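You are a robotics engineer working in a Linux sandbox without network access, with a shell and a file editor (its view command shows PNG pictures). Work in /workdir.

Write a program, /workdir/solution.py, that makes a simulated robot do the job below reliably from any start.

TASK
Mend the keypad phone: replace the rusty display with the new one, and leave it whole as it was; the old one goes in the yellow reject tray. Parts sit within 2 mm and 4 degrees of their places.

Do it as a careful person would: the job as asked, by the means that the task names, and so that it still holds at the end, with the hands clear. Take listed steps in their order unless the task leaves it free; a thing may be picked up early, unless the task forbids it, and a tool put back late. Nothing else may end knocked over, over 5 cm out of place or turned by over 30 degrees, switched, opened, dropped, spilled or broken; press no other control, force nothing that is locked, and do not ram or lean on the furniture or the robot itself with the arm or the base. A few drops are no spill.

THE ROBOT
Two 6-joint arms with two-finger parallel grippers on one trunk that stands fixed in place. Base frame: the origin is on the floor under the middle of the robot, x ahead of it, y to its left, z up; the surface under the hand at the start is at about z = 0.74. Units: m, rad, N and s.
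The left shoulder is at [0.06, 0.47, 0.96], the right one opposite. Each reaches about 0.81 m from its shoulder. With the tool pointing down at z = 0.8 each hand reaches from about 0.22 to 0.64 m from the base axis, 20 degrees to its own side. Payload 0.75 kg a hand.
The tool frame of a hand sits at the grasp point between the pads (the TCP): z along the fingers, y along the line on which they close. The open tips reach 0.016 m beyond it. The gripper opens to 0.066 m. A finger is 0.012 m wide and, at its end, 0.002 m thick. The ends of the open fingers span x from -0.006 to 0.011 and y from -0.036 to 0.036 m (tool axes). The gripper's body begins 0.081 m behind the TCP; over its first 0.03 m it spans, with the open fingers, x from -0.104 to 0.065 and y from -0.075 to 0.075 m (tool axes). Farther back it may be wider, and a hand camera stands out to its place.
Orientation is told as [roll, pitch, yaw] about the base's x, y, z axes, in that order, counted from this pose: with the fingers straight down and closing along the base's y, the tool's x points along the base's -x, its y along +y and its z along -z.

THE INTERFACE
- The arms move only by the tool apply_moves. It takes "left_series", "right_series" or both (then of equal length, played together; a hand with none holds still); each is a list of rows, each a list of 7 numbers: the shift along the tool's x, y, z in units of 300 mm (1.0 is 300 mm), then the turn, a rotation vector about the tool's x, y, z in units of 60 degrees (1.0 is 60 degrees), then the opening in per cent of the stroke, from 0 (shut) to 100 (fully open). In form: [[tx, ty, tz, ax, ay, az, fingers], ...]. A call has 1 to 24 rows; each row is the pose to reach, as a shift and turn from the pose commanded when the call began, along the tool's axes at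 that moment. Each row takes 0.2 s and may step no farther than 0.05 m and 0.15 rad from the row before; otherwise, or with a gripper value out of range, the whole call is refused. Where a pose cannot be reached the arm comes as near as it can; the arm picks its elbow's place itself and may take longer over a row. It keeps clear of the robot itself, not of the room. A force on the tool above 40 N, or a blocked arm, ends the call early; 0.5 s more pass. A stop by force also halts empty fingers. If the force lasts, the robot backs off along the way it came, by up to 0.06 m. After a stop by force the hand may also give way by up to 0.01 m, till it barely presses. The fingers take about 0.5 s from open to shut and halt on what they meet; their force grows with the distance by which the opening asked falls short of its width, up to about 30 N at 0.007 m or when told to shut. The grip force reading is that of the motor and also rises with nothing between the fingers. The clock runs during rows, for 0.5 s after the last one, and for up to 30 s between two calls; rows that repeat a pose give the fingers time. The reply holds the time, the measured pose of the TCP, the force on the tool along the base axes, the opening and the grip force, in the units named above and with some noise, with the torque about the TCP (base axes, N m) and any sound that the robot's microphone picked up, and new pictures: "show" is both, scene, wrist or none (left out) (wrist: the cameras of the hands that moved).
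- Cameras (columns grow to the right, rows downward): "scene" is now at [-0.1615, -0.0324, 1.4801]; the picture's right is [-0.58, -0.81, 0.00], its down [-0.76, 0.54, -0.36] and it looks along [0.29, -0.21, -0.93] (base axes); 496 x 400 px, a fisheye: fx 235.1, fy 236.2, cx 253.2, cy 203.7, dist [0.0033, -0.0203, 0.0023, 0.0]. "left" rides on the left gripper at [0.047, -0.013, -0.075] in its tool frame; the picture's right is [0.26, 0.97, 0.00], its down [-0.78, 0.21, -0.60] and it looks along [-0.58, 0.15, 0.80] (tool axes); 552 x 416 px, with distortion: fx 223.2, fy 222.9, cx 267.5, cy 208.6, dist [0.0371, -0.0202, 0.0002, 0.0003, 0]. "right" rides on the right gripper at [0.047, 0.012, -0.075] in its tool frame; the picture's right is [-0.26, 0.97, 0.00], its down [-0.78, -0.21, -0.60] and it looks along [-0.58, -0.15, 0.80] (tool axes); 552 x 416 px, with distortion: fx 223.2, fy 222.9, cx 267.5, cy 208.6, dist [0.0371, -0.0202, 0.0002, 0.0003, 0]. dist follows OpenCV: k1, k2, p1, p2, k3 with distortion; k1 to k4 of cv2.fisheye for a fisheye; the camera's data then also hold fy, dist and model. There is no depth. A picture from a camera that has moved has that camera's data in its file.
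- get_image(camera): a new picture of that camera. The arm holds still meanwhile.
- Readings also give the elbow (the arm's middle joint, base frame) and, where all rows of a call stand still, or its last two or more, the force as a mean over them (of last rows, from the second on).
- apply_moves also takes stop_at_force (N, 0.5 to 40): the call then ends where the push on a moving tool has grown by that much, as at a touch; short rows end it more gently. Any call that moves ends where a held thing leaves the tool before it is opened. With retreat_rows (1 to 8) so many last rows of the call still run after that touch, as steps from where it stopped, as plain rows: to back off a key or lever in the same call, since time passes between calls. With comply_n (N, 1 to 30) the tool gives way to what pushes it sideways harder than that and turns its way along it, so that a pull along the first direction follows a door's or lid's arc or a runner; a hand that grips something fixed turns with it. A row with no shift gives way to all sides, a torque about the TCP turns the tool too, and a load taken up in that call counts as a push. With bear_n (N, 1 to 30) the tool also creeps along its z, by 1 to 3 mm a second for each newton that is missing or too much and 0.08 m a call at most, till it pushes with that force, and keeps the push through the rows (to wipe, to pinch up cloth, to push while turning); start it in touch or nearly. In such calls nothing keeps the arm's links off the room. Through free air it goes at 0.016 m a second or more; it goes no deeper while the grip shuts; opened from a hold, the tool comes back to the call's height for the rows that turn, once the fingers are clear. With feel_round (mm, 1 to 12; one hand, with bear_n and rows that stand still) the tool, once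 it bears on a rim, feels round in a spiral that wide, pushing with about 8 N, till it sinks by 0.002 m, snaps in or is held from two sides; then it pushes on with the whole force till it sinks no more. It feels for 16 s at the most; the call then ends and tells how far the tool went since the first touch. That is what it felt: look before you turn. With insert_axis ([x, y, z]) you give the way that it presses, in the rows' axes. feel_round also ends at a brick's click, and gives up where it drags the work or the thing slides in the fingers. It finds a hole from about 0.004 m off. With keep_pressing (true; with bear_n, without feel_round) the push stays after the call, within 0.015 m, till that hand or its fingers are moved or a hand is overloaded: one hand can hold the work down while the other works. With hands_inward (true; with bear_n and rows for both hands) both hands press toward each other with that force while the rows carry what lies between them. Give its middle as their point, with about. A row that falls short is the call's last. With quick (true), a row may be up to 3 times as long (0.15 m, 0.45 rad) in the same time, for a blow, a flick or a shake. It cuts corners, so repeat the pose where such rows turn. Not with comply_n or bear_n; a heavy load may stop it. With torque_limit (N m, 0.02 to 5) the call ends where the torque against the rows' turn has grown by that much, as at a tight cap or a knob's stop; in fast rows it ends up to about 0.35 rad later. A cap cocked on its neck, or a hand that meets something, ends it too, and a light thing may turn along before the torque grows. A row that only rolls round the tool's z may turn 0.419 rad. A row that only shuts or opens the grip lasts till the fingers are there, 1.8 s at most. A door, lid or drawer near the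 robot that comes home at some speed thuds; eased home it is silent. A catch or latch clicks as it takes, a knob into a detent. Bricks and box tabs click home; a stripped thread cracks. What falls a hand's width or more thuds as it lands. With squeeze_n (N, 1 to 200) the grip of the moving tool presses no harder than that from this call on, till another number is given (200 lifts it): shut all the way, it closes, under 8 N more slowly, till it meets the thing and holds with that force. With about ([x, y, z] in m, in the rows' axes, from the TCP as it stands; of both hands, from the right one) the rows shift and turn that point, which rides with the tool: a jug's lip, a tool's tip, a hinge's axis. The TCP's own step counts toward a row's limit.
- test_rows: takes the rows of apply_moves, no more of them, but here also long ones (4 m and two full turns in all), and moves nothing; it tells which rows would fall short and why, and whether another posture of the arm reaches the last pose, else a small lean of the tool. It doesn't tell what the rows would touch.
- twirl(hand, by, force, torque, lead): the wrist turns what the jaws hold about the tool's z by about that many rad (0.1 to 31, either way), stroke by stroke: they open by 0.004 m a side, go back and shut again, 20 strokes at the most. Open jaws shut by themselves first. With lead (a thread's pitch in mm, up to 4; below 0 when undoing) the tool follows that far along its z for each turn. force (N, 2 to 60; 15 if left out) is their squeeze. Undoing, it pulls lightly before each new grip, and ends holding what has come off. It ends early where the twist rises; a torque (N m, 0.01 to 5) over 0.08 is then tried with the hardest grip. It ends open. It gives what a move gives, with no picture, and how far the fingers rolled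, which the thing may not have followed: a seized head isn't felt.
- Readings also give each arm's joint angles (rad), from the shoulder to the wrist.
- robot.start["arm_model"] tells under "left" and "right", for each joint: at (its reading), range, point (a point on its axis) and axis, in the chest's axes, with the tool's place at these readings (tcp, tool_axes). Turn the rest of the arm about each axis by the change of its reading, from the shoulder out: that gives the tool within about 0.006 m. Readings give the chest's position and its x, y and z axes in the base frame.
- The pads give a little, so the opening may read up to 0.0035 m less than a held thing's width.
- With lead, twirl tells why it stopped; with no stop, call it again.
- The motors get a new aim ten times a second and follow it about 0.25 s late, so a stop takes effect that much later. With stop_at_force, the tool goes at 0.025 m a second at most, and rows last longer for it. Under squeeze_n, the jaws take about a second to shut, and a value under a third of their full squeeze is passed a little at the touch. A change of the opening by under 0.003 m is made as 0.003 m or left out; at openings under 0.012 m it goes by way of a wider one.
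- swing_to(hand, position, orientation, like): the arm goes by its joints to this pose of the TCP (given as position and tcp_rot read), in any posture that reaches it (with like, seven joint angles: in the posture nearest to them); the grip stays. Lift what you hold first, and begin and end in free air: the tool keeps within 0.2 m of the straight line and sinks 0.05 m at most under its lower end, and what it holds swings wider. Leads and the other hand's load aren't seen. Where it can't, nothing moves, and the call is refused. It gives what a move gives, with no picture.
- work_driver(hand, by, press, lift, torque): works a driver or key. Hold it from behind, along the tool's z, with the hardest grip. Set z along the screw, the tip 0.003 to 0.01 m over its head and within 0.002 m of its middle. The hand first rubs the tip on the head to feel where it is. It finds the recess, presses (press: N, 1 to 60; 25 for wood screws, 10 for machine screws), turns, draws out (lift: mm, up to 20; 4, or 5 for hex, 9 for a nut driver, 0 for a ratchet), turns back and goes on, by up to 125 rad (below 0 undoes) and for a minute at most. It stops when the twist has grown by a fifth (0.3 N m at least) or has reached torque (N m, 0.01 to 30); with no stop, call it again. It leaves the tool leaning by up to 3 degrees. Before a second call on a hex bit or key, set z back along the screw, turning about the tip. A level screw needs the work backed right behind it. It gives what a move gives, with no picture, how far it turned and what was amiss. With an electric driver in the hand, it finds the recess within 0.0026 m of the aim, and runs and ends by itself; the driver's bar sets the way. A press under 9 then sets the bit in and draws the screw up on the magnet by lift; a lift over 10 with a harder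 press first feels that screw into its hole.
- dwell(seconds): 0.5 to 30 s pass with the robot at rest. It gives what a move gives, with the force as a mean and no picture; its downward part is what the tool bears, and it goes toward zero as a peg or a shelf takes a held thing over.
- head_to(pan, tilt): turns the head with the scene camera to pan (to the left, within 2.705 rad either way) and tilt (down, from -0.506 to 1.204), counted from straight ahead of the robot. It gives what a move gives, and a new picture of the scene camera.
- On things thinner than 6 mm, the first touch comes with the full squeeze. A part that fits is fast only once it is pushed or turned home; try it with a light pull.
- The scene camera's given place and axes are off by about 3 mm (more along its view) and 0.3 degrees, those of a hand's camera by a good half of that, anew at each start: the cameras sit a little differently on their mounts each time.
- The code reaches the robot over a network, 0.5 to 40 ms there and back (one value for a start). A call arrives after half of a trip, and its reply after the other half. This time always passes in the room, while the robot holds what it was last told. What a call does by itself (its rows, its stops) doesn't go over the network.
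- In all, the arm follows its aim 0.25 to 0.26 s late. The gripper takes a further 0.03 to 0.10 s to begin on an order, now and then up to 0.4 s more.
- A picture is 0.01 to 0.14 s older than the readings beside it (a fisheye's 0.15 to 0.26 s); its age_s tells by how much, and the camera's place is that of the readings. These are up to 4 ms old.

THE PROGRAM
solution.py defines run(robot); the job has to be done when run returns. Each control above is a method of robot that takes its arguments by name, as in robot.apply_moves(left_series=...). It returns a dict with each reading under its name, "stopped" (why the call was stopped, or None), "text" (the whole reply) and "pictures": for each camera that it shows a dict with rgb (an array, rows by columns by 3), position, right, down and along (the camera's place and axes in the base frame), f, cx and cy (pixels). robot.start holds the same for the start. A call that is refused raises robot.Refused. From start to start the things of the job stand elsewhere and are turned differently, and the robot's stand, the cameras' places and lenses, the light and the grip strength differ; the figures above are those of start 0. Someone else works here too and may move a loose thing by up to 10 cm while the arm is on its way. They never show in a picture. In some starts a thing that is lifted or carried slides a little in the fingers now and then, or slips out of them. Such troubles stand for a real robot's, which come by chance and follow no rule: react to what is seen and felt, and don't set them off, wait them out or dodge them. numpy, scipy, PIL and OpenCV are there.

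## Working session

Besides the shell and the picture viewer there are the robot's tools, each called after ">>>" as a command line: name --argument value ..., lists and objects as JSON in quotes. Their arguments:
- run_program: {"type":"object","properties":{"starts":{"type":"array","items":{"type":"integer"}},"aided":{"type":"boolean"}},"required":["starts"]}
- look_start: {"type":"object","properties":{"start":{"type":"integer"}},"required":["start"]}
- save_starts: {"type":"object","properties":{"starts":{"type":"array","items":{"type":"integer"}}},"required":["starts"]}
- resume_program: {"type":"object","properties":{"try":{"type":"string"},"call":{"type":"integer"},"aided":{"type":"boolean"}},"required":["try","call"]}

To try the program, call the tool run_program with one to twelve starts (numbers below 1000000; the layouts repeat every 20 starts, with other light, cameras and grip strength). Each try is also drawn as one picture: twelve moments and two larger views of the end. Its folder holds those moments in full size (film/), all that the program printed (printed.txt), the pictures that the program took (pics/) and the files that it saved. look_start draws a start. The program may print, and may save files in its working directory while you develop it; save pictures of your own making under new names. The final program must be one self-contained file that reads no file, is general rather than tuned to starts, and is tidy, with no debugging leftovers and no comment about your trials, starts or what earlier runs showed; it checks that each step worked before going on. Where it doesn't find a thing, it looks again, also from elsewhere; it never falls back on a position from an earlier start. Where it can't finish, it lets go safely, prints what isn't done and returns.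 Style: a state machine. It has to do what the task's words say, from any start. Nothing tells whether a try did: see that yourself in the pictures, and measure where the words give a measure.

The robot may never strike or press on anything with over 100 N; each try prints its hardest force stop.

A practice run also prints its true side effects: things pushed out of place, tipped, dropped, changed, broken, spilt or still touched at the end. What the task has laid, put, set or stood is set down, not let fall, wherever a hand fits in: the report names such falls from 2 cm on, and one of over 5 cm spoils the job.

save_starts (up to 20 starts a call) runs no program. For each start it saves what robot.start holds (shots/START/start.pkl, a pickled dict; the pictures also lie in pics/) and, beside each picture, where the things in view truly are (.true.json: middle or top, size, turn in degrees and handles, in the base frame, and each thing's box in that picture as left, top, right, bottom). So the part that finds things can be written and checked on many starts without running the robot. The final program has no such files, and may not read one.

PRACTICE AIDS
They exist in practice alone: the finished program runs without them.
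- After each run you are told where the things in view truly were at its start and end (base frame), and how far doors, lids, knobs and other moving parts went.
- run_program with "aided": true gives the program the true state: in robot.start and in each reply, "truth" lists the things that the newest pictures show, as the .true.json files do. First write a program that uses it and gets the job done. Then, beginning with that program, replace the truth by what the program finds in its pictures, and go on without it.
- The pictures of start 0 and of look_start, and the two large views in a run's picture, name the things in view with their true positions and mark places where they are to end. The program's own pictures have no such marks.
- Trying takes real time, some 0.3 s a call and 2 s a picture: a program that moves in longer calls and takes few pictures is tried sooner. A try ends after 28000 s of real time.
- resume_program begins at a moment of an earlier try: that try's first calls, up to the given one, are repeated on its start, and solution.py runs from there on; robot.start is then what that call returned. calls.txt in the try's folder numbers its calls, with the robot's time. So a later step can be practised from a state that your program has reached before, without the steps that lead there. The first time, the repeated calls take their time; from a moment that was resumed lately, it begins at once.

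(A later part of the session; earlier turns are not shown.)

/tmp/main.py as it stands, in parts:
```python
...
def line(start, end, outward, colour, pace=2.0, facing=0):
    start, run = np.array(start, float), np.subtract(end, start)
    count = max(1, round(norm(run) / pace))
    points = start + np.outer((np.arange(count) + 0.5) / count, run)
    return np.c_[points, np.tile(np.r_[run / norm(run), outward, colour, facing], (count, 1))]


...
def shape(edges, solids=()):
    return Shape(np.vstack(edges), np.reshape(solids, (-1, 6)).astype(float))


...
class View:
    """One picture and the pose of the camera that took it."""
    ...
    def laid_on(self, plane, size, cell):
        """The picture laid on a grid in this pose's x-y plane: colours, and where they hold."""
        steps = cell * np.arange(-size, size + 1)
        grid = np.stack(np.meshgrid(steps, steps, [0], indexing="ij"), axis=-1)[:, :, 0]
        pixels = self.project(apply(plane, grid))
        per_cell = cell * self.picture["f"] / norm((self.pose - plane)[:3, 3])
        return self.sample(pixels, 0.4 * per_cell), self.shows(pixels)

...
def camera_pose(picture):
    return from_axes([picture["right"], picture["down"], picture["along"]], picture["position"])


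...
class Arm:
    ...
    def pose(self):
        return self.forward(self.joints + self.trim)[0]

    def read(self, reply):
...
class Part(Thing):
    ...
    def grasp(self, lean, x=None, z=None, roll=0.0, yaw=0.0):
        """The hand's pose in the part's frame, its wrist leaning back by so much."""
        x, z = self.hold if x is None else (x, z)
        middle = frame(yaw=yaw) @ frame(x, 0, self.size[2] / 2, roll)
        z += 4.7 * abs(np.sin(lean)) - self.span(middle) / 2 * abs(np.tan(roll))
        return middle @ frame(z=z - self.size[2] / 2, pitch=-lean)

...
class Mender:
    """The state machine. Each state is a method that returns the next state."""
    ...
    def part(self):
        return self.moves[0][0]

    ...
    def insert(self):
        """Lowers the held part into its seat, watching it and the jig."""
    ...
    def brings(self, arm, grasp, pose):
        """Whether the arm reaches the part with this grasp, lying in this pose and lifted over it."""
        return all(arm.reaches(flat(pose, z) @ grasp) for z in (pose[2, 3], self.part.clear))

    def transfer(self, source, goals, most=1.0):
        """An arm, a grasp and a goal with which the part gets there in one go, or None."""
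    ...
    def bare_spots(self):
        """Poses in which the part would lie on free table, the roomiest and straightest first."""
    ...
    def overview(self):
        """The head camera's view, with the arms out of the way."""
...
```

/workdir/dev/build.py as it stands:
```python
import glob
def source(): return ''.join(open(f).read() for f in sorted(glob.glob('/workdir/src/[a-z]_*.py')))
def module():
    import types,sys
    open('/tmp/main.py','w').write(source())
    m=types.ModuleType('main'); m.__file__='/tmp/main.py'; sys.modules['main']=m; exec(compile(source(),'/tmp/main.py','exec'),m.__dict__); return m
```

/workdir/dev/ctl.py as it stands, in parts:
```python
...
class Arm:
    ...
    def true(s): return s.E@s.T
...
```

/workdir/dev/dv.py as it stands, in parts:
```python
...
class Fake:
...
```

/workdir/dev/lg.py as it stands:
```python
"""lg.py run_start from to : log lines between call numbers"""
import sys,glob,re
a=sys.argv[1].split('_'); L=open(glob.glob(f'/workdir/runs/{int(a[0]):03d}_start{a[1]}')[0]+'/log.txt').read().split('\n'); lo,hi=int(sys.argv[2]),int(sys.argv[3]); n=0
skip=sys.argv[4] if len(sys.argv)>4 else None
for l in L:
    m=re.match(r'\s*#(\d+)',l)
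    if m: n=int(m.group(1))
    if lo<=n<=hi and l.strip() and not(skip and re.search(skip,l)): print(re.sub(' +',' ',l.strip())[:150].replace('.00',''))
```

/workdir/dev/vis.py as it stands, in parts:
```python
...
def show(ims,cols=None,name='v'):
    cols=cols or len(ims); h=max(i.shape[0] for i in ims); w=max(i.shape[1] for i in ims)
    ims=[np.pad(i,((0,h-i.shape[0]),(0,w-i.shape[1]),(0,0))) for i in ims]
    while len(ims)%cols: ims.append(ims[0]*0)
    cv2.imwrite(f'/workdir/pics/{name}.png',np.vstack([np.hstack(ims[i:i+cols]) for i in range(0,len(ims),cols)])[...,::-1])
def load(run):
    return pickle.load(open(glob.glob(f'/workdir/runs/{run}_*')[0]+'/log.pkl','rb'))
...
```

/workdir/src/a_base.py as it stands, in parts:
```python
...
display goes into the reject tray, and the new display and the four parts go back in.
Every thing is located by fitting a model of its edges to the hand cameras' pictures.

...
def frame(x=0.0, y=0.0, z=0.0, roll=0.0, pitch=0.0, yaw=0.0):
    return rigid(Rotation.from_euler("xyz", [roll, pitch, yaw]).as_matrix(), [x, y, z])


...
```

```bash
cd /workdir; python3 dev/lg.py 31_14 219 254 | cut -c1-110; echo; python3 dev/lg.py 31_17 322 360 | cut -c1-120
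```

```text
#219 rusty display ok 0.97/187/0.9 n6 [403.84 -103.81 767.73 | 8 2 12] T[ 406 -110] z769 y0 t0
#219 == pick rusty display > reject tray
plan right 0.15 [308.28 89.92 744 | 0 0 894]
open 45000000000001 -> 44.9 [388.12 -103.06 818.46 | -4 1 11] f [ 0.4 -0.2 -0.4]
move [1.12 -0.04 1.58 | 1 -1 2] f [ 2.9 3.3 -1.2]
#222 rusty display ok 0.97/187/0.9 n1 [403.80 -103.79 768.06 | 3 2 11] T[ 406 -110] z769 y0 t0
move [0.21 0.44 -0 | 6 -2 1] f [0.8 0.5 1.8]
#224 rusty display ok 0.97/187/0.9 n1 [403.47 -103.73 767.85 | 2 4 12] T[ 406 -110] z769 y0 t0
move [0.57 0.32 0.60 | 0 -5 -3] f [-1.7 -1.4 0.8]
#226 rusty display ok 0.97/187/0.9 n1 [403.38 -103.23 767.63 | 2 4 12] T[ 406 -110] z769 y0 t0
steer [0.54 0.60 0.86 | -0 -5 -3] f [-1.7 -1.7 0.4]
#228 rusty display ok 0.97/187/0.9 n1 [403.36 -103.44 767.69 | 2 4 11] T[ 406 -110] z769 y0 t0
steer [0.56 0.82 0.79 | -1 -5 -2] f [ 0.9 -0.8 -1.3]
#230 rusty display ok 0.97/187/0.9 n1 [403.39 -103.45 767.72 | 2 5 11] T[ 406 -110] z769 y0 t0
steer [-0.28 -0.11 0.63 | -7 -3 -3] f [-0.1 -0.1 -0.5]
#232 rusty display ok 0.97/187/0.9 n1 [403.27 -103.54 767.80 | 2 4 11] T[ 406 -110] z769 y0 t0
steer [-0.46 0.19 0.64 | -7 -2 -1] f [-0.9 -0.9 -0.7]
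#234 rusty display ok 0.97/187/0.9 n1 [403.39 -103.47 767.90 | 3 4 11] T[ 406 -110] z769 y0 t0
steer [-0.15 0.66 0.62 | -5 -4 -2] f [-1.2 -0.9 1.2]
#236 rusty display ok 0.97/186/0.9 n1 [403.31 -103.46 767.85 | 3 4 11] T[ 406 -110] z769 y0 t0
seen rusty display pick [-0.22 0.03 0.37 | 3 5 0] 0.96
open 0 -> 0.0 [404.35 -102.58 772.43 | 0 -151 7] f [ 0.4 0.1 -0.4]
PRINT rusty display to reject tray: the fingers did not close on it
#237 == recover rusty display > reject tray
-- release
open 45000000000001 -> 44.5 [404.45 -102.48 772.53 | 0 -151 5] f [-1.1 -0.5 -0.1]
move [0.68 0.06 0.10 | -0 -2 -2] f [-1.4 -0.2 -1. ]
#240 == look rusty display > reject tray
move [-0.53 -0.15 -0.03 | 0 -2 -1] f [-2.2 -3. -0.3]
#242 rusty display ok 0.97/187/0.9 n10 [403.73 -104.51 767.67 | 5 3 11] T[ 406 -110] z769 y0 t0
#242 == pick rusty display > reject tray
plan right 0.15 [308.28 89.92 744 | 0 0 894]
open 45000000000001 -> 44.5 [390.04 -103.70 817.10 | -2 -2 10] f [ 0.3 0.2 -0.9]
move [1.26 0.34 1.65 | 3 0 1] f [ 2.3 3.2 -1. ]
#245 rusty display ok 0.97/187/0.9 n1 [404.04 -103.89 768.04 | 2 2 11] T[ 406 -110] z769 y0 t0
move [0.44 -0.26 -0.66 | 3 1 -4] f [ 0.1 -0.7 1.1]
#247 rusty display ok 0.97/187/0.9 n1 [403.37 -103.80 767.66 | 1 3 11] T[ 406 -110] z769 y0 t0
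move [0.78 -0.24 0.75 | 5 -0 -1] f [0.5 1.6 1.5]
#249 rusty display ok 0.97/187/0.9 n1 [403.40 -103.69 767.70 | 2 4 11] T[ 406 -110] z769 y0 t0
steer [-0.17 0.46 -0.26 | 3 -1 -1] f [ 0.1 -0.1 1.5]
#251 rusty display ok 0.97/186/0.9 n1 [403.45 -103.67 767.80 | 3 4 11] T[ 406 -110] z769 y0 t0
seen rusty display pick [-0.03 -0.20 0.22 | 2 5 0] 0.96
open 0 -> 36.7 [402.85 -103.18 770.06 | 5 -144 7] f [ 0.4 0.7 -0.3]
#253 rusty display ok 0.96/148/0.9 n1 [403.03 -103.27 767.95 | 6 6 11] T[ 406 -110] z769 y0 t0
-- lift
move [0.36 0.22 0.79 | 0 2 -3] f [-0.3 -0.4 -2.8]
move [-0.24 -0.52 -0.19 | -2 1 1] f [ 1.9 2.4 -2.1]

#326 == look rusty display > reject tray
move [-0.24 -0.13 0.37 | -4 0 3] f [ 1.1 -1.9 -1.2]
#328 rusty display ok 0.96/187/0.9 n9 [375.89 122.05 748.37 | 135 42 35] T[358 135] z744 y3 t0
#329 reject tray ok 1/76/0.8 n8 [373.93 119.06 742.13 | 134 56 32] T[356 131] z740 y3 t0
#329 == look new display > jig
move [0.75 0.01 0.49 | 2 -4 9] f [ 0.3 0.6 -2.3]
move [0.91 0.85 0.49 | 2 -1 3] f [-3.6 3.7 0.1]
move [0.19 -0.13 0.36 | 0 -3 1] f [ 0.2 -0.4 1.5]
#335 new display ok 0.97/187/0.9 n4 [476.69 54.24 755.07 | 135 11 32] T[474 46] z755 y1 t0
#335 == pick new display > jig
move [0.18 -1 2.80 | -3 -3 1] f [ 0.7 0. -2.3]
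move [0.24 0.36 0.21 | 0 -5 2] f [-3.4 3.3 -0.6]
move [-1.55 1.03 -3.13 | 5 7 -1] f [-3.1 2.9 -0.1]
#341 new display ok 1/187/0.9 n4 [475 55.06 754.52 | 146 21 26] T[474 46] z755 y1 t0
plan left 0.05 relay [298 12 740 | 0 0 0]
open 45000000000001 -> 44.7 [462.97 55.42 801.16 | 7 4 32] f [ 0.9 -0.2 0.4]
PRINT new display to jig: the left arm does not reach that far
#342 == recover new display > jig
-- release
open 45000000000001 -> 44.7 [462.96 55.34 801.26 | 7 4 32] f [ 1.1 -1.3 -0.2]
move [0.41 0.07 1.12 | 2 -2 2] f [ 0.6 -0.6 -1.2]
#345 == look new display > jig
move [-0.23 0.06 -0.32 | -1 3 -1] f [ 1.6 -1.2 1.6]
#347 new display ok 0.99/187/0.9 n8 [475.50 54.89 754.35 | 144 22 25] T[474 46] z755 y1 t0
#347 == pick new display > jig
move [-0.44 0.32 0.92 | -2 -4 7] f [-0.1 0. -2.5]
move [0.09 0.15 0.85 | 3 -3 4] f [-3.3 3.4 -0.5]
move [-0.17 0.30 1.27 | 2 -1 -4] f [ 0.8 -0.6 1.3]
#353 new display ok 0.99/187/0.9 n8 [475.47 55.43 754.74 | 142 20 28] T[474 46] z755 y1 t0
plan left 0.05 relay [298 12 740 | 0 0 0]
open 45000000000001 -> 44.7 [462.46 55.53 803.90 | 7 -2 22] f [ 0.9 -0.5 -0.4]
PRINT new display to jig: the left arm does not reach that far
#354 == recover new display > jig
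-- release
open 45000000000001 -> 44.7 [462.53 55.46 804 | 7 -2 22] f [ 0.6 -1.4 -0.9]
move [0.90 0.54 1.37 | 2 -4 4] f [ 0.2 -0.2 -2.7]
#357 == look new display > jig
move [-0.71 -0.06 0.15 | 2 3 2] f [ 0.8 -0.5 0.9]
#359 new display ok 0.99/187/0.9 n8 [475.44 54.88 754.47 | 143 21 24] T[474 46] z755 y1 t0
#359 == salvage new display > jig
#360 reject tray NO 0.15/47/0.0 n2 [379.90 119.66 742.49 | 134 59 45] T[356 131] z740 y3 t0
#360 reject tray NO 0/0 n0 T[356 131] z740 y3 t0
grasps 24 1.7 b5.3 [-9 -0.42 -2.23 | -99 -250 12] 1.7 b5.3 [9 -0.42 -2.23 | -99 -250 12]
#360 == rescue new display > jig
open 53.0 -> 52.7 [461.86 55.79 803.45 | 5 2 33] f [ 0.1 -0.9 0.1]
move [-0.32 -0.04 0.54 | 0 -1 -3] f [-2.5 2.4 0.2]
```

```bash
cd /workdir; ls runs/031_start12 runs/031_start12/pics | head -30; ls runs/031_start12/pics | grep scene | grep png; cat dev/dv.py dev/ov.py; python3 dev/lg.py 31_12 430 512 'steer|miss|open|move' | cut -c1-130
```

```text
runs/031_start12:
calls.txt
film
film.png
log.txt
mot.pkl
pics
printed.txt
rec.pkl
solution.py

runs/031_start12/pics:
000_left.json
000_left.png
000_right.json
000_right.png
000_scene.json
000_scene.png
001_right.json
001_right.png
003_left.json
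003_left.png
005_scene.json
005_scene.png
007_right.json
007_right.png
010_right.json
010_right.png
012_right.json
012_right.png
000_scene.png
005_scene.png
015_scene.png
235_scene.png
308_scene.png
314_scene.png
"""dev helpers in mm on top of the built program"""
import sys,pickle,glob,json; sys.path.insert(0,'/workdir/dev')
import build; M=build.module(); from main import *
from vis import show, plot
np.set_printoptions(precision=2,suppress=True,linewidth=200)
def f6(v): return '['+' '.join(f'{x:.2f}' for x in v[:3])+' | '+' '.join(f'{x*1000:.0f}' for x in v[3:])+']'
def fp(P): return f6(offset(np.eye(4),P))
def draw(view,items,zoom=2,mask=True,label=''):
    im=view.picture['rgb'].copy()
    if mask: im[view.hidden>0]=im[view.hidden>0]*.6+np.array([0,40,60])
    im=cv2.resize(im,None,fx=zoom,fy=zoom,interpolation=cv2.INTER_CUBIC)
    for body,pose,blockers in items:
        e=view.visible(body,pose,blockers)
        if not len(e): continue
        px=view.project(apply(pose,e[:,:3])); fo,n,w=view.seek(e,pose,2); ok=(np.abs(((px-fo)*n).sum(1))<1)&(w>0)
        for p,o in zip(px,ok): cv2.circle(im,tuple(np.rint(((p+.5)*zoom-.5)*8).astype(int)),8,(0,255,0) if o else (255,0,255),-1,cv2.LINE_AA,3)
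    if label: cv2.putText(im,label,(4,14),0,.5,(255,255,0),1,cv2.LINE_AA)
    return im
class Fake:
    Refused=RuntimeError
    def __init__(s,n): s.start=pickle.load(open(f'/workdir/shots/{n}/start.pkl','rb'))
import sys; sys.path.insert(0,'/workdir/dev')
from dv import *
BODY={'jig':JIG,'rails':RAILS,'reject tray':TRAY,'cover':COVER,'battery':BATTERY,'chassis':CHASSIS,'board':BOARD,'rusty display':DISPLAY,'new display':DISPLAY}
def rundir(r):
    a=str(r).split('_'); return glob.glob(f'/workdir/runs/{int(a[0]):03d}_'+(f'start{a[1]}' if a[1:] else '*'))[0]
def recs(r): return pickle.load(open(rundir(r)+'/rec.pkl','rb'))
def files(r): return sorted([f for f in glob.glob(rundir(r)+'/pics/*.png') if '/000_' not in f],key=lambda f:int(f.split('/')[-1].split('_')[0]))
def viewof(r,e):
    rgb=cv2.imread(files(r)[e['k']-1])[...,::-1].copy()
    v=View({**e['pic'],'rgb':rgb},e['cam'])
    for s in (-1,1): v.hide(apply(e['hand'],finger_hull(e['width'],s)))
    return v
def overlay(r,n,R=None,zoom=1,crop=None,plain=False):
    R=R or recs(r); es=[e for e in R if e['n']>=n]; es=[e for e in es if e['n']==es[0]['n']]
    im=draw(viewof(r,es[0]),[] if plain else [(e.get('body',BODY[e['name']]),e['pose'],e['blockers']) for e in es],zoom,mask=False)
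    if crop: im=np.ascontiguousarray(im[int(crop[2]*zoom):int(crop[3]*zoom),int(crop[0]*zoom):int(crop[1]*zoom)])
    cv2.putText(im,f"{r}#{es[0]['n']} "+' '.join(f"{e['name']} {e['score']:.2f}" for e in es),(4,14),0,.45,(255,255,0),1,cv2.LINE_AA)
    return im
if __name__=='__main__':
    a=sys.argv[1:]; z='-z' in a; p='-p' in a; a=[x for x in a if x[0]!='-']; ims=[]
    for x in a[1:]:
        r,n=x.split(':') if ':' in x else (a[0],x)
        ims.append(overlay(r,int(n),zoom=2 if z else 1,crop=(120,400,0,280) if z else None,plain=p))
    show(ims,min(len(ims),3))
#430 board ok 1/187/0.9 n1 [349.54 -219.93 755.92 | 2 -6 -12] T[ 349 -216] z755 y-1 t0
#432 board ok 1/187/0.9 n1 [349.63 -219.82 755.84 | 2 -5 -12] T[ 349 -216] z755 y-1 t0
#434 board ok 1/188/0.9 n1 [349.90 -219.65 755.96 | 2 -6 -12] T[ 349 -216] z755 y-1 t0
#436 board ok 0.99/170/0.9 n1 [350.03 -220.56 756.36 | -8 -7 -11] T[ 349 -217] z755 y0 t2
-- lift
#438 == insert board > jig
DROP board -23
PRINT board to jig: let fall
#441 == recover board > jig
-- release
#444 == look board > jig
#446 board^ ok 1/116/0.9 n4 [379.77 -167.52 742.58 | 217 -23 67] T[ 378 -164] z739 y184 t167
#446 board^ ok 1/116/0.9 n14 [379.77 -167.52 742.58 | 217 -23 67] T[ 378 -164] z739 y184 t167
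#448 board^ ok 1/116/0.9 n5 [379.13 -167.64 744.25 | 226 -14 62] T[ 378 -164] z739 y184 t167
#448 board^ ok 1/116/0.9 n11 [379.13 -167.64 744.25 | 226 -14 62] T[ 378 -164] z739 y184 t167
#449 jig ok 0.99/205/0.9 n1 [386.08 -114.07 740.20 | -2 3 -2] T[ 385 -110] z766 y0 t0
seen board look [-6.87 -53.59 -29.10 | 229 -17 64] [ 57.51 -23.04] False
#449 == salvage board > jig
#450 jig ok 0.99/205/0.9 n1 [386.08 -114.07 740.21 | -3 3 -2] T[ 385 -110] z766 y0 t0
#450 rails ok 0.90/59/0.7 n1 [356.10 -317.64 741.31 | 8 7 13]
#450 chassis ok 0.87/138/0.8 n2 [355.84 -281.15 754.77 | -91 -8 13] T[ 355 -278] z755 y1 t0
grasps 0
pushes 185 4.2 [-66.20 -2.04 -5.91 | -226 14 -62] [72. 4. 0.] 4.3 [65.85 -1.60 -3.97 | -226 14 -62] [-112. -7. -0.]
#450 == nudge board > jig
-- touch_down
#466 == look board > jig
#469 board^ ok 1/116/0.9 n5 [405.17 -170.13 743.99 | 215 -9 -28] T[ 404 -167] z740 y178 t168
#469 board^ ok 1/116/0.9 n11 [405.17 -170.13 743.99 | 215 -9 -28] T[ 404 -167] z740 y178 t168
#470 jig ok 0.99/210/0.9 n1 [386.23 -113.88 740.09 | -3 4 -2] T[ 385 -110] z766 y0 t0
seen board look [19.02 -56.23 -29.21 | 218 -13 -26] [ 58.18 -24.14] False
#470 == salvage board > jig
#471 jig ok 0.99/210/0.9 n1 [386.23 -113.88 740.09 | -3 4 -2] T[ 385 -110] z766 y0 t0
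#471 rails ok 0.85/26/0.6 n2 [358.97 -317.85 740.55 | -8 16 21]
grasps 20 4.2 b1.6 [32 0 1.50 | 0 0 0] 4.7 b1.6 [46 0 1.50 | 0 0 0]
pushes 200 4.5 [-66.06 -1.99 -6.11 | -215 9 28] [52. -1. 0.] 4.8 [65.94 -2.02 -6.25 | -215 9 28] [-132. 4. -0.]
#471 == rescue board > jig
#475 board^ ok 1/78/0.8 n1 [405.31 -169.28 744.47 | 214 -2 -31] T[ 404 -167] z740 y178 t168
#477 board^ ok 1/77/0.8 n1 [405.54 -169.13 745.04 | 208 -2 -31] T[ 404 -167] z740 y178 t168
#479 board^ ok 1/76/0.8 n1 [405.61 -169.28 745.17 | 208 -2 -32] T[ 404 -167] z740 y178 t168
#481 board^ ok 1/76/0.8 n1 [405.60 -169.27 745.07 | 208 -3 -32] T[ 404 -167] z740 y178 t168
#483 board^ ok 1/60/0.8 n1 [406.22 -168.89 745.23 | 203 -2 -33] T[ 404 -167] z740 y178 t169
-- lift
#485 == turn_over board > jig
#491 board ok 0.95/214/0.9 n4 [344.99 -1.15 889.04 | -1556 -2 17] T[347 2] z870 y-47 t90
#494 board ok 1/214/1.0 n1 [345.25 -0.53 888.97 | -1555 1 9] T[347 2] z870 y-44 t90
#496 board ok 0.99/214/0.9 n1 [345.13 -0.50 889.01 | -1555 2 10] T[347 2] z870 y-43 t90
#498 board ok 0.99/213/0.9 n1 [345.40 -0.10 888.82 | -1554 2 12] T[347 2] z870 y-43 t90
#500 board ok 1/214/1.0 n1 [345.31 -0.22 888.83 | -1554 1 12] T[347 2] z870 y-42 t90
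#502 board ok 1/211/0.9 n1 [345.13 -0.26 888.93 | -1554 1 12] T[347 2] z870 y-42 t90
#504 board ok 0.99/199/0.9 n1 [345.19 -0.34 888.84 | -1555 -1 9] T[347 2] z870 y-47 t90
#509 == put_aside board > jig
PRINT board to jig: there is no free place to lay it
#509 == recover board > jig
-- lift
#512 == put_aside board > jig
PRINT board to jig: there is no free place to lay it
#512 == recover board > jig
-- lift
```

```bash
cd /workdir; cat dev/vis.py | head -30; cat > /tmp/room.py <<'E'
import sys; sys.path.insert(0,'/workdir/dev')
from dv import *
ims=[]
for n in map(int,sys.argv[1:]):
    f=Fake(n); pic=f.start['pictures']['scene']
    fs=sorted(glob.glob(f'/workdir/runs/0*_start{n}/pics/*scene.png'))
    g=[x for x in fs if '000_' not in x][-1]; j=json.load(open(g[:-4]+'.json'))
    pic={**pic,**{k:j[k] for k in j if k in pic},'rgb':cv2.imread(g)[...,::-1].copy()}
    view=View(pic,camera_pose(pic))
    rgb=view.laid_on(frame(400,-50,TABLE),150,2.5)[0]
    ims.append(np.ascontiguousarray(np.clip(rgb,0,255).astype(np.uint8)[::-1,::-1]))
    im=ims[-1]
    for x in range(200,700,100): cv2.line(im,(0,int(150-(x-400)/2.5)),(5,int(150-(x-400)/2.5)),(255,0,0))
    for s in (1,-1): cv2.circle(im,(int(150-(470*s+50)/2.5),int(150-(60-400)/2.5)),int(585/2.5),(255,0,0))
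    cv2.putText(im,str(n),(4,14),0,.5,(255,255,0),1)
show(ims,5)
E
python3 /tmp/room.py $(seq 0 19)
```

```text
import numpy as np, cv2, pickle, glob, json
from scipy.spatial.transform import Rotation as Rot
from scipy.optimize import least_squares
np.set_printoptions(precision=4, suppress=True, linewidth=200)
R0 = np.diag([-1.0, 1.0, -1.0])
def rpy2R(r): return Rot.from_euler('xyz', r).as_matrix() @ R0
def T(R=None,p=(0,0,0)):
    M=np.eye(4); M[:3,3]=p
    if R is not None: M[:3,:3]=R
    return M
def twist(v): return T(Rot.from_rotvec(v[3:]).as_matrix(),v[:3])
def untwist(M): return np.r_[M[:3,3],Rot.from_matrix(M[:3,:3]).as_rotvec()]
inv=np.linalg.inv
def ap(M,P): return np.asarray(P)@M[:3,:3].T+M[:3,3]
def fmt(M):
    v=untwist(M); return '['+' '.join(f'{x*1000:.2f}' for x in v[:3])+' | '+' '.join(f'{np.degrees(x):.2f}' for x in v[3:])+']'
class Cam:
    def __init__(s,d):
        s.rgb=d['rgb']; s.f=d['f']; s.fy=d['fy']; s.cx=d['cx']; s.cy=d['cy']; s.k=np.array(d['dist'],float)
        R=np.array([d['right'],d['down'],d['along']]).T; U,_,V=np.linalg.svd(R)
        s.T=T(U@V,d['position']); s.K=np.array([[s.f,0,s.cx],[0,s.fy,s.cy],[0,0,1]])
    def px(s,P):
        P=np.asarray(P); z=np.maximum(P[...,2],1e-4); x=P[...,0]/z; y=P[...,1]/z; r2=x*x+y*y; k=s.k
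        rc=np.minimum(r2,3.0); g=1+k[0]*rc+k[1]*rc*rc+k[4]*rc**3
        return np.stack([s.f*(x*g+2*k[2]*x*y+k[3]*(r2+2*x*x))+s.cx, s.fy*(y*g+k[2]*(r2+2*y*y)+2*k[3]*x*y)+s.cy],-1)
    def ray(s,uv):
        n=cv2.undistortPointsIter(np.array(uv,float).reshape(-1,1,2),s.K,s.k,None,None,(3,50,1e-9)).reshape(-1,2)
        return np.c_[n,np.ones(len(n))]
    def onz(s,Tc,uv,z):
        d=s.ray(uv)@Tc[:3,:3].T; return Tc[:3,3]+d*((z-Tc[2,3])/d[:,2])[:,None]Traceback (most recent call last):
  File "/tmp/room.py", line 7, in <module>
    g=[x for x in fs if '000_' not in x][-1]; j=json.load(open(g[:-4]+'.json'))
      ~~~~~~~~~~~~~~~~~~~~~~~~~~~~~~~~~~^^^^
IndexError: list index out of range
```

View /workdir/pics/v.png

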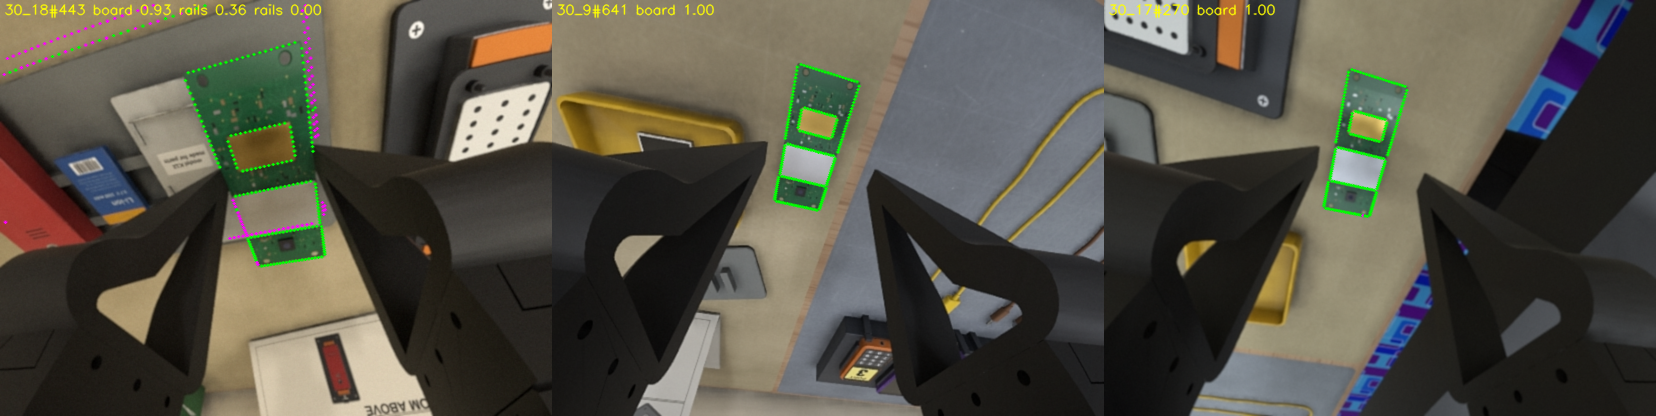

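```bash
cd /workdir; python3 - <<'E'
s=open('/tmp/room.py').read()
s=s.replace("""    g=[x for x in fs if '000_' not in x][-1]; j=json.load(open(g[:-4]+'.json'))
    pic={**pic,**{k:j[k] for k in j if k in pic},'rgb':cv2.imread(g)[...,::-1].copy()}
""","""    for g in [x for x in fs if '000_' not in x][-1:]:
        j=json.load(open(g[:-4]+'.json'))
        pic={**pic,**{k:j[k] for k in j if k in pic},'rgb':cv2.imread(g)[...,::-1].copy()}
""")
open('/tmp/room.py','w').write(s)
E
python3 /tmp/room.py $(seq 0 19)
```

```text
(no output)
```

View /workdir/pics/v.png

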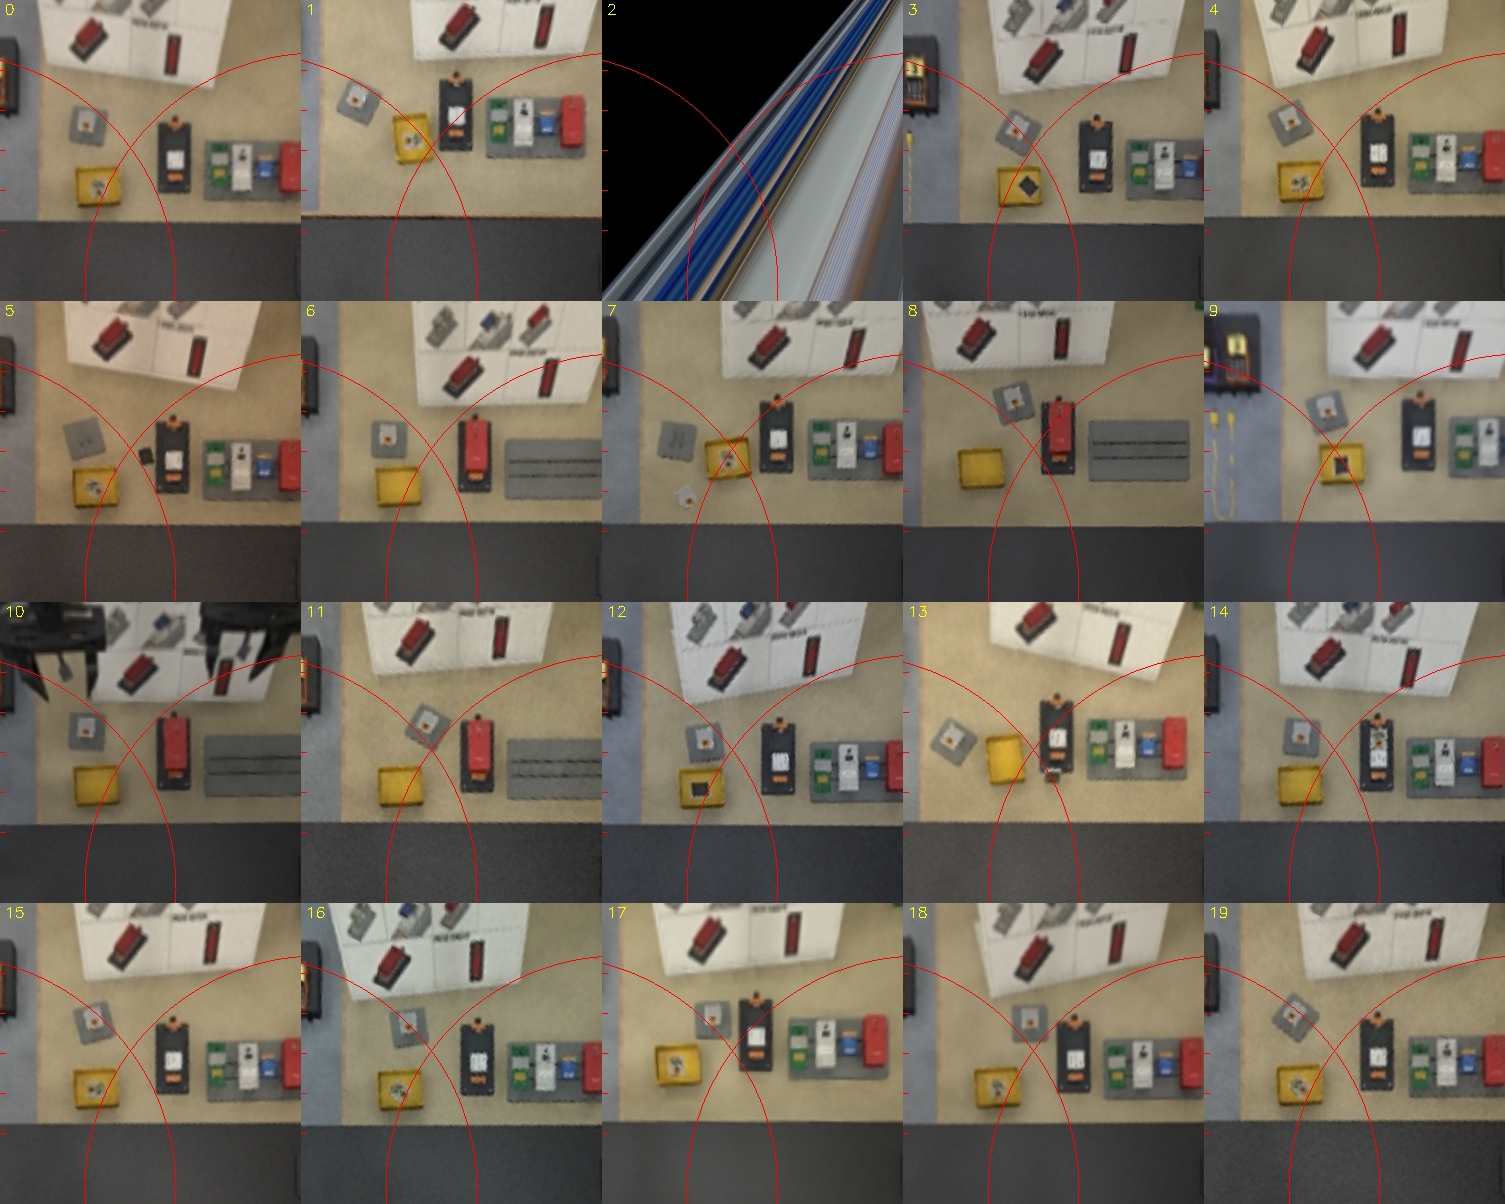

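```bash
cd /workdir; cat > /tmp/spots.py <<'E'
import sys; sys.path.insert(0,'/workdir/dev')
from replay import *
for n in (0,1,3,4,5,7,9,12,13,14,15,16,17,18,19):
    f=Fake(n); pic=f.start['pictures']['scene']; m=Mender(f)
    fs=sorted(glob.glob(f'/workdir/runs/0*_start{n}/pics/*scene.png'))
    g=[x for x in fs if '000_' not in x][-1]
    j=json.load(open(g[:-4]+'.json')); pic={**pic,**{k:j[k] for k in j if k in pic},'rgb':cv2.imread(g)[...,::-1].copy()}
    f.get_image=lambda camera: {'pictures':{'scene':pic}}
    m.overview()
    tr=json.load(open(glob.glob(f'/workdir/shots/{n}/pics/*scene.true.json')[0])); tr=tr if isinstance(tr,list) else tr['things']
    c=[t for t in tr if t['name']=='battery cover'][0]['centre']; m.jig.pose=frame(1000*c[0],1000*c[1],TABLE)
    out=[]
    for k in (5,6,8,9):
        m.moves=Mender(f).moves[k:]; part=m.part; goals=[m.jig.pose@part.seat]
        sp=m.bare_spots(); ok=[s for s in sp if m.transfer(s,goals)]
        out.append(f"{part.name[:3]} {len(sp)} {len(ok)} "+'/'.join(str(sum(m.brings(m.arms[1],part.grasp(l,-10,0),s) for s in ok)) for l in (0,.15,.3)))
    print(n,*out,sep=' | ')
E
python3 /tmp/spots.py
```

```text
0 | new 364 272 88/101/114 | boa 54 40 5/12/17 | bat 302 220 65/81/91 | cov 30 22 2/6/11
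1 | new 600 396 175/198/225 | boa 600 375 151/167/179 | bat 600 412 183/207/228 | cov 398 247 108/124/130
3 | new 344 171 17/25/51 | boa 6 4 0/0/0 | bat 242 114 1/6/25 | cov 0 0 0/0/0
4 | new 262 201 47/70/82 | boa 30 24 0/5/10 | bat 220 163 33/57/68 | cov 16 14 0/2/6
5 | new 184 107 39/48/52 | boa 14 4 0/0/1 | bat 150 82 16/26/33 | cov 2 0 0/0/0
7 | new 590 535 174/192/210 | boa 98 93 15/27/40 | bat 474 422 101/120/141 | cov 34 34 2/8/15
9 | new 592 462 132/136/156 | boa 50 42 7/8/15 | bat 470 370 99/106/124 | cov 12 12 0/0/2
12 | new 160 106 23/32/42 | boa 14 14 0/2/5 | bat 134 84 15/23/32 | cov 4 4 0/0/0
13 | new 388 261 87/97/109 | boa 44 35 8/11/16 | bat 336 227 69/82/93 | cov 12 12 1/2/5
14 | new 150 122 44/52/54 | boa 12 12 0/3/5 | bat 114 92 24/36/39 | cov 10 10 0/2/4
15 | new 234 187 97/94/91 | boa 18 16 3/6/8 | bat 196 156 69/73/73 | cov 12 12 0/3/5
16 | new 236 71 41/39/33 | boa 20 0 0/0/0 | bat 208 54 29/30/27 | cov 10 0 0/0/0
17 | new 600 526 272/278/276 | boa 82 79 30/34/37 | bat 526 460 239/242/236 | cov 36 35 16/17/17
18 | new 442 41 37/28/26 | boa 178 0 0/0/0 | bat 372 15 15/12/12 | cov 156 0 0/0/0
19 | new 288 199 61/72/81 | boa 24 16 0/4/7 | bat 254 175 49/65/71 | cov 12 8 0/1/3
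```

```bash
cd /workdir; cat > /tmp/room2.py <<'E'
import sys; sys.path.insert(0,'/workdir/dev')
from dv import *
ims=[]
for n in map(int,sys.argv[1:]):
    f=Fake(n); pic=f.start['pictures']['scene']; m=Mender(f)
    fs=sorted(glob.glob(f'/workdir/runs/0*_start{n}/pics/*scene.png'))
    g=[x for x in fs if '000_' not in x][-1]
    j=json.load(open(g[:-4]+'.json')); pic={**pic,**{k:j[k] for k in j if k in pic},'rgb':cv2.imread(g)[...,::-1].copy()}
    f.get_image=lambda camera: {'pictures':{'scene':pic}}
    view=m.overview()
    rgb=np.clip(view.laid_on(MAP,MAP_SIZE*3,MAP_CELL/3)[0],0,255).astype(np.uint8)
    bad=cv2.resize((m.room==0).astype(np.uint8),rgb.shape[:2],interpolation=cv2.INTER_NEAREST)
    cs,_=cv2.findContours(bad,cv2.RETR_LIST,cv2.CHAIN_APPROX_NONE); cv2.drawContours(rgb,cs,-1,(255,0,255),1)
    im=np.ascontiguousarray(rgb[::-1,::-1]); cv2.putText(im,str(n),(4,14),0,.5,(255,255,0),1); ims.append(im[30:300])
show(ims,4)
E
python3 /tmp/room2.py 3 5 9 12 14 16 18 19
```

```text
(no output)
```

View /workdir/pics/v.png

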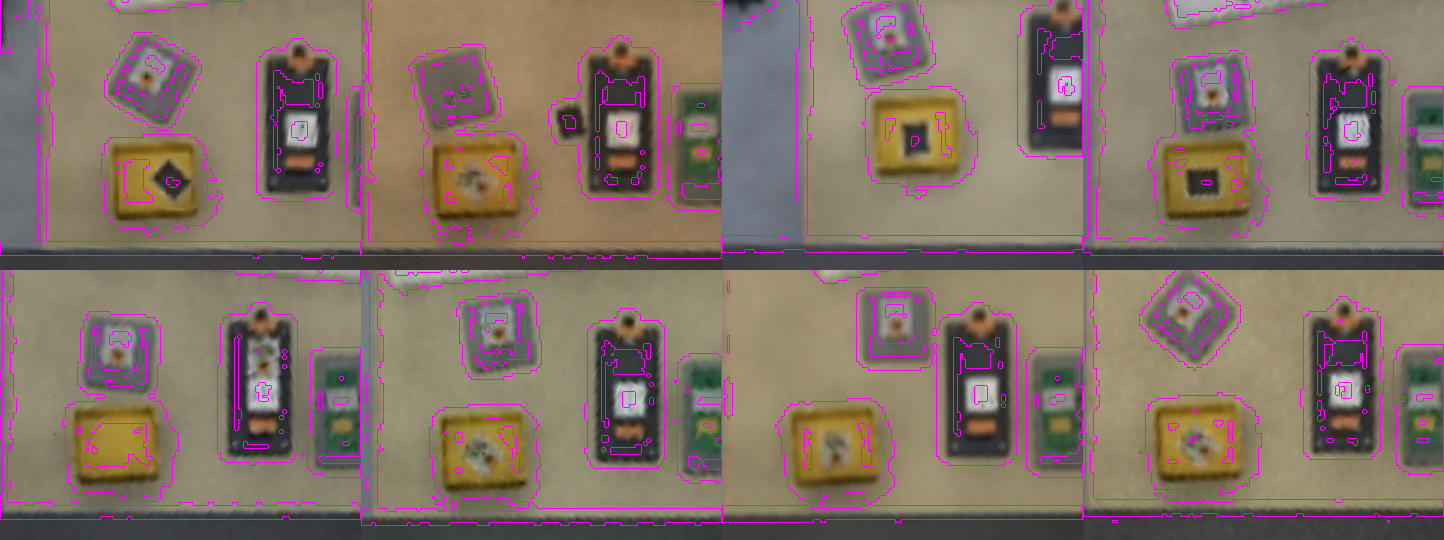

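```bash
cd /workdir; python3 dev/lg.py 31_9 395 462 'miss' | cut -c1-130 | grep -v '^move' | head -70; python3 dev/ov.py x 31_9:405 31_9:441 31_9:458
```

```text
#395 board ok 1/187/0.9 n1 [395.26 -319.36 755.18 | -3 -5 6] T[ 398 -318] z755 y0 t0
steer [-0.24 0.79 -0.04 | -2 -4 8] f [-1.6 -0.7 1.3]
#397 board ok 1/183/0.9 n1 [395.32 -319.06 755.36 | -3 -5 6] T[ 398 -318] z755 y0 t0
open 0 -> 41.0 [401.36 -318.80 753.38 | -5 -11 13] f [ 0.4 -0.2 -0.5]
#399 board ok 0.99/170/0.9 n1 [395.49 -318.66 755.88 | -3 -7 11] T[ 398 -317] z755 y0 t1
-- lift
#401 == insert board > jig
open 48.0 -> 48.0 [410.90 -287.92 791.77 | -1 -4 13] f [-1.8 0. -0.8]
DROP board -76
PRINT board to jig: let fall
#404 == recover board > jig
-- release
open 48.0 -> 48.0 [411.03 -287.79 791.98 | -1 -6 13] f [-0.9 -0.9 -0.1]
#407 == look board > jig
#409 board ok 1/214/1.0 n4 [405.81 -291.80 747.82 | -517 -12 4] T[ 408 -287] z740 y0 t30
#409 == salvage board > jig
#410 jig ok 0.99/277/1.0 n1 [433.22 -213.79 738.28 | -7 2 0] T[ 435 -210] z766 y0 t0
#410 rails ok 0.94/78/0.4 n1 [403.16 -414.35 740.23 | 0 -4 -1]
#410 chassis ok 0.99/144/0.9 n1 [402.79 -379.14 753.87 | -19 -4 1] T[ 405 -376] z755 y0 t0
grasps 1 9.7 b1.4 [6 1.08 -1.99 | 294 -496 -75]
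pushes 175 5.2 [-66.08 3.85 -3.76 | 517 12 -4] [72. 0. 0.] 5.3 [65.92 3.97 -3.97 | 517 12 -4] [-32. -0. -0.]
#410 == nudge board > jig
open 0 -> 0.0 [378.74 -289.45 872.53 | -1 -1 14] f [ 1.1 0.3 -0.8]
-- touch_down
steer [0.42 -0.17 -0.48 | -2 2 5] f [-2. -1.5 0.5]
steer [-0.13 -0.24 0.13 | -4 6 6] f [-1.1 -0.4 0.3]
steer [0.07 -0.23 1.43 | -4 6 6] f [-4.8 -4.6 11.3]
#429 == look board > jig
open 66.0 -> 65.8 [440.83 -293.17 825.72 | -4 -3 8] f [ 1.7 0.6 -0.5]
#432 board ok 1/214/1.0 n6 [471.38 -278.19 747.25 | -308 16 75] T[ 473 -276] z740 y5 t18
#432 == salvage board > jig
#433 jig ok 0.94/154/0.9 n1 [433.22 -211.77 738.91 | -7 4 -0] T[ 435 -210] z766 y0 t0
#433 rails ok 0.88/26/0.6 n3 [406.58 -413.01 742.38 | -16 -24 -52]
grasps 0
pushes 79 5.2 [66.31 3.34 -7.55 | 308 -16 -75] [-32. -2. 0.] 5.9 [66.26 2.74 -5.64 | 297 -264 -113] [-32. -2. 0.]
#433 == nudge board > jig
open 0 -> 0.0 [441.14 -292.83 825.81 | -2 -5 9] f [ 1.8 0.4 -0.5]
#437 board ok 0.97/78/0.8 n1 [472.09 -276 748.01 | -330 -7 75] T[ 473 -276] z740 y5 t18
-- touch_down
steer [0.97 1.17 3.20 | 2 -4 -7] f [-3.8 -1.3 7.4]
#446 == look board > jig
open 66.0 -> 65.8 [427.91 -277.85 826.15 | -1 2 74] f [-1.7 -1.1 0.5]
#450 board ok 1/214/1.0 n5 [466.44 -275.95 742.72 | -161 -1 8] T[ 468 -273] z740 y1 t9
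#450 == salvage board > jig
#451 jig ok 0.99/201/0.9 n1 [433.43 -212.48 739.25 | -7 3 -1] T[ 435 -210] z766 y0 t0
#451 rails ok 0.94/31/0.6 n1 [406.77 -413.37 743.03 | -10 -24 -43]
grasps 0
pushes 121 15.9 [66 1.26 -4.80 | 161 1 -8] [-32. -0. -0.] 15.9 [-66 1.26 -4.79 | 161 1 -8] [32. 0. 0.]
#451 == pick board > jig
plan right 0 [433.54 -212.26 772.25 | -7 3 -1]
open 48.0 -> 47.8 [428.17 -277.24 826.82 | 2 3 76] f [ 0.4 0.8 -0.8]
#455 board ok 1/189/0.9 n1 [466.95 -274.08 744.12 | -156 -3 11] T[ 468 -273] z740 y1 t9
#457 board ok 1/187/0.9 n1 [466.82 -274.14 744.34 | -156 -3 11] T[ 468 -273] z740 y1 t9
#459 board ok 0.99/182/0.9 n1 [467.03 -274.03 744.16 | -156 -3 11] T[ 468 -273] z740 y1 t9
PRINT board to jig: the fingers do not get round it
#459 == recover board > jig
-- release
open 48.0 -> 47.5 [475.40 -274.50 752.49 | -152 -2 18] f [ 0.9 -0.9 0.5]
#462 == look board > jig
```

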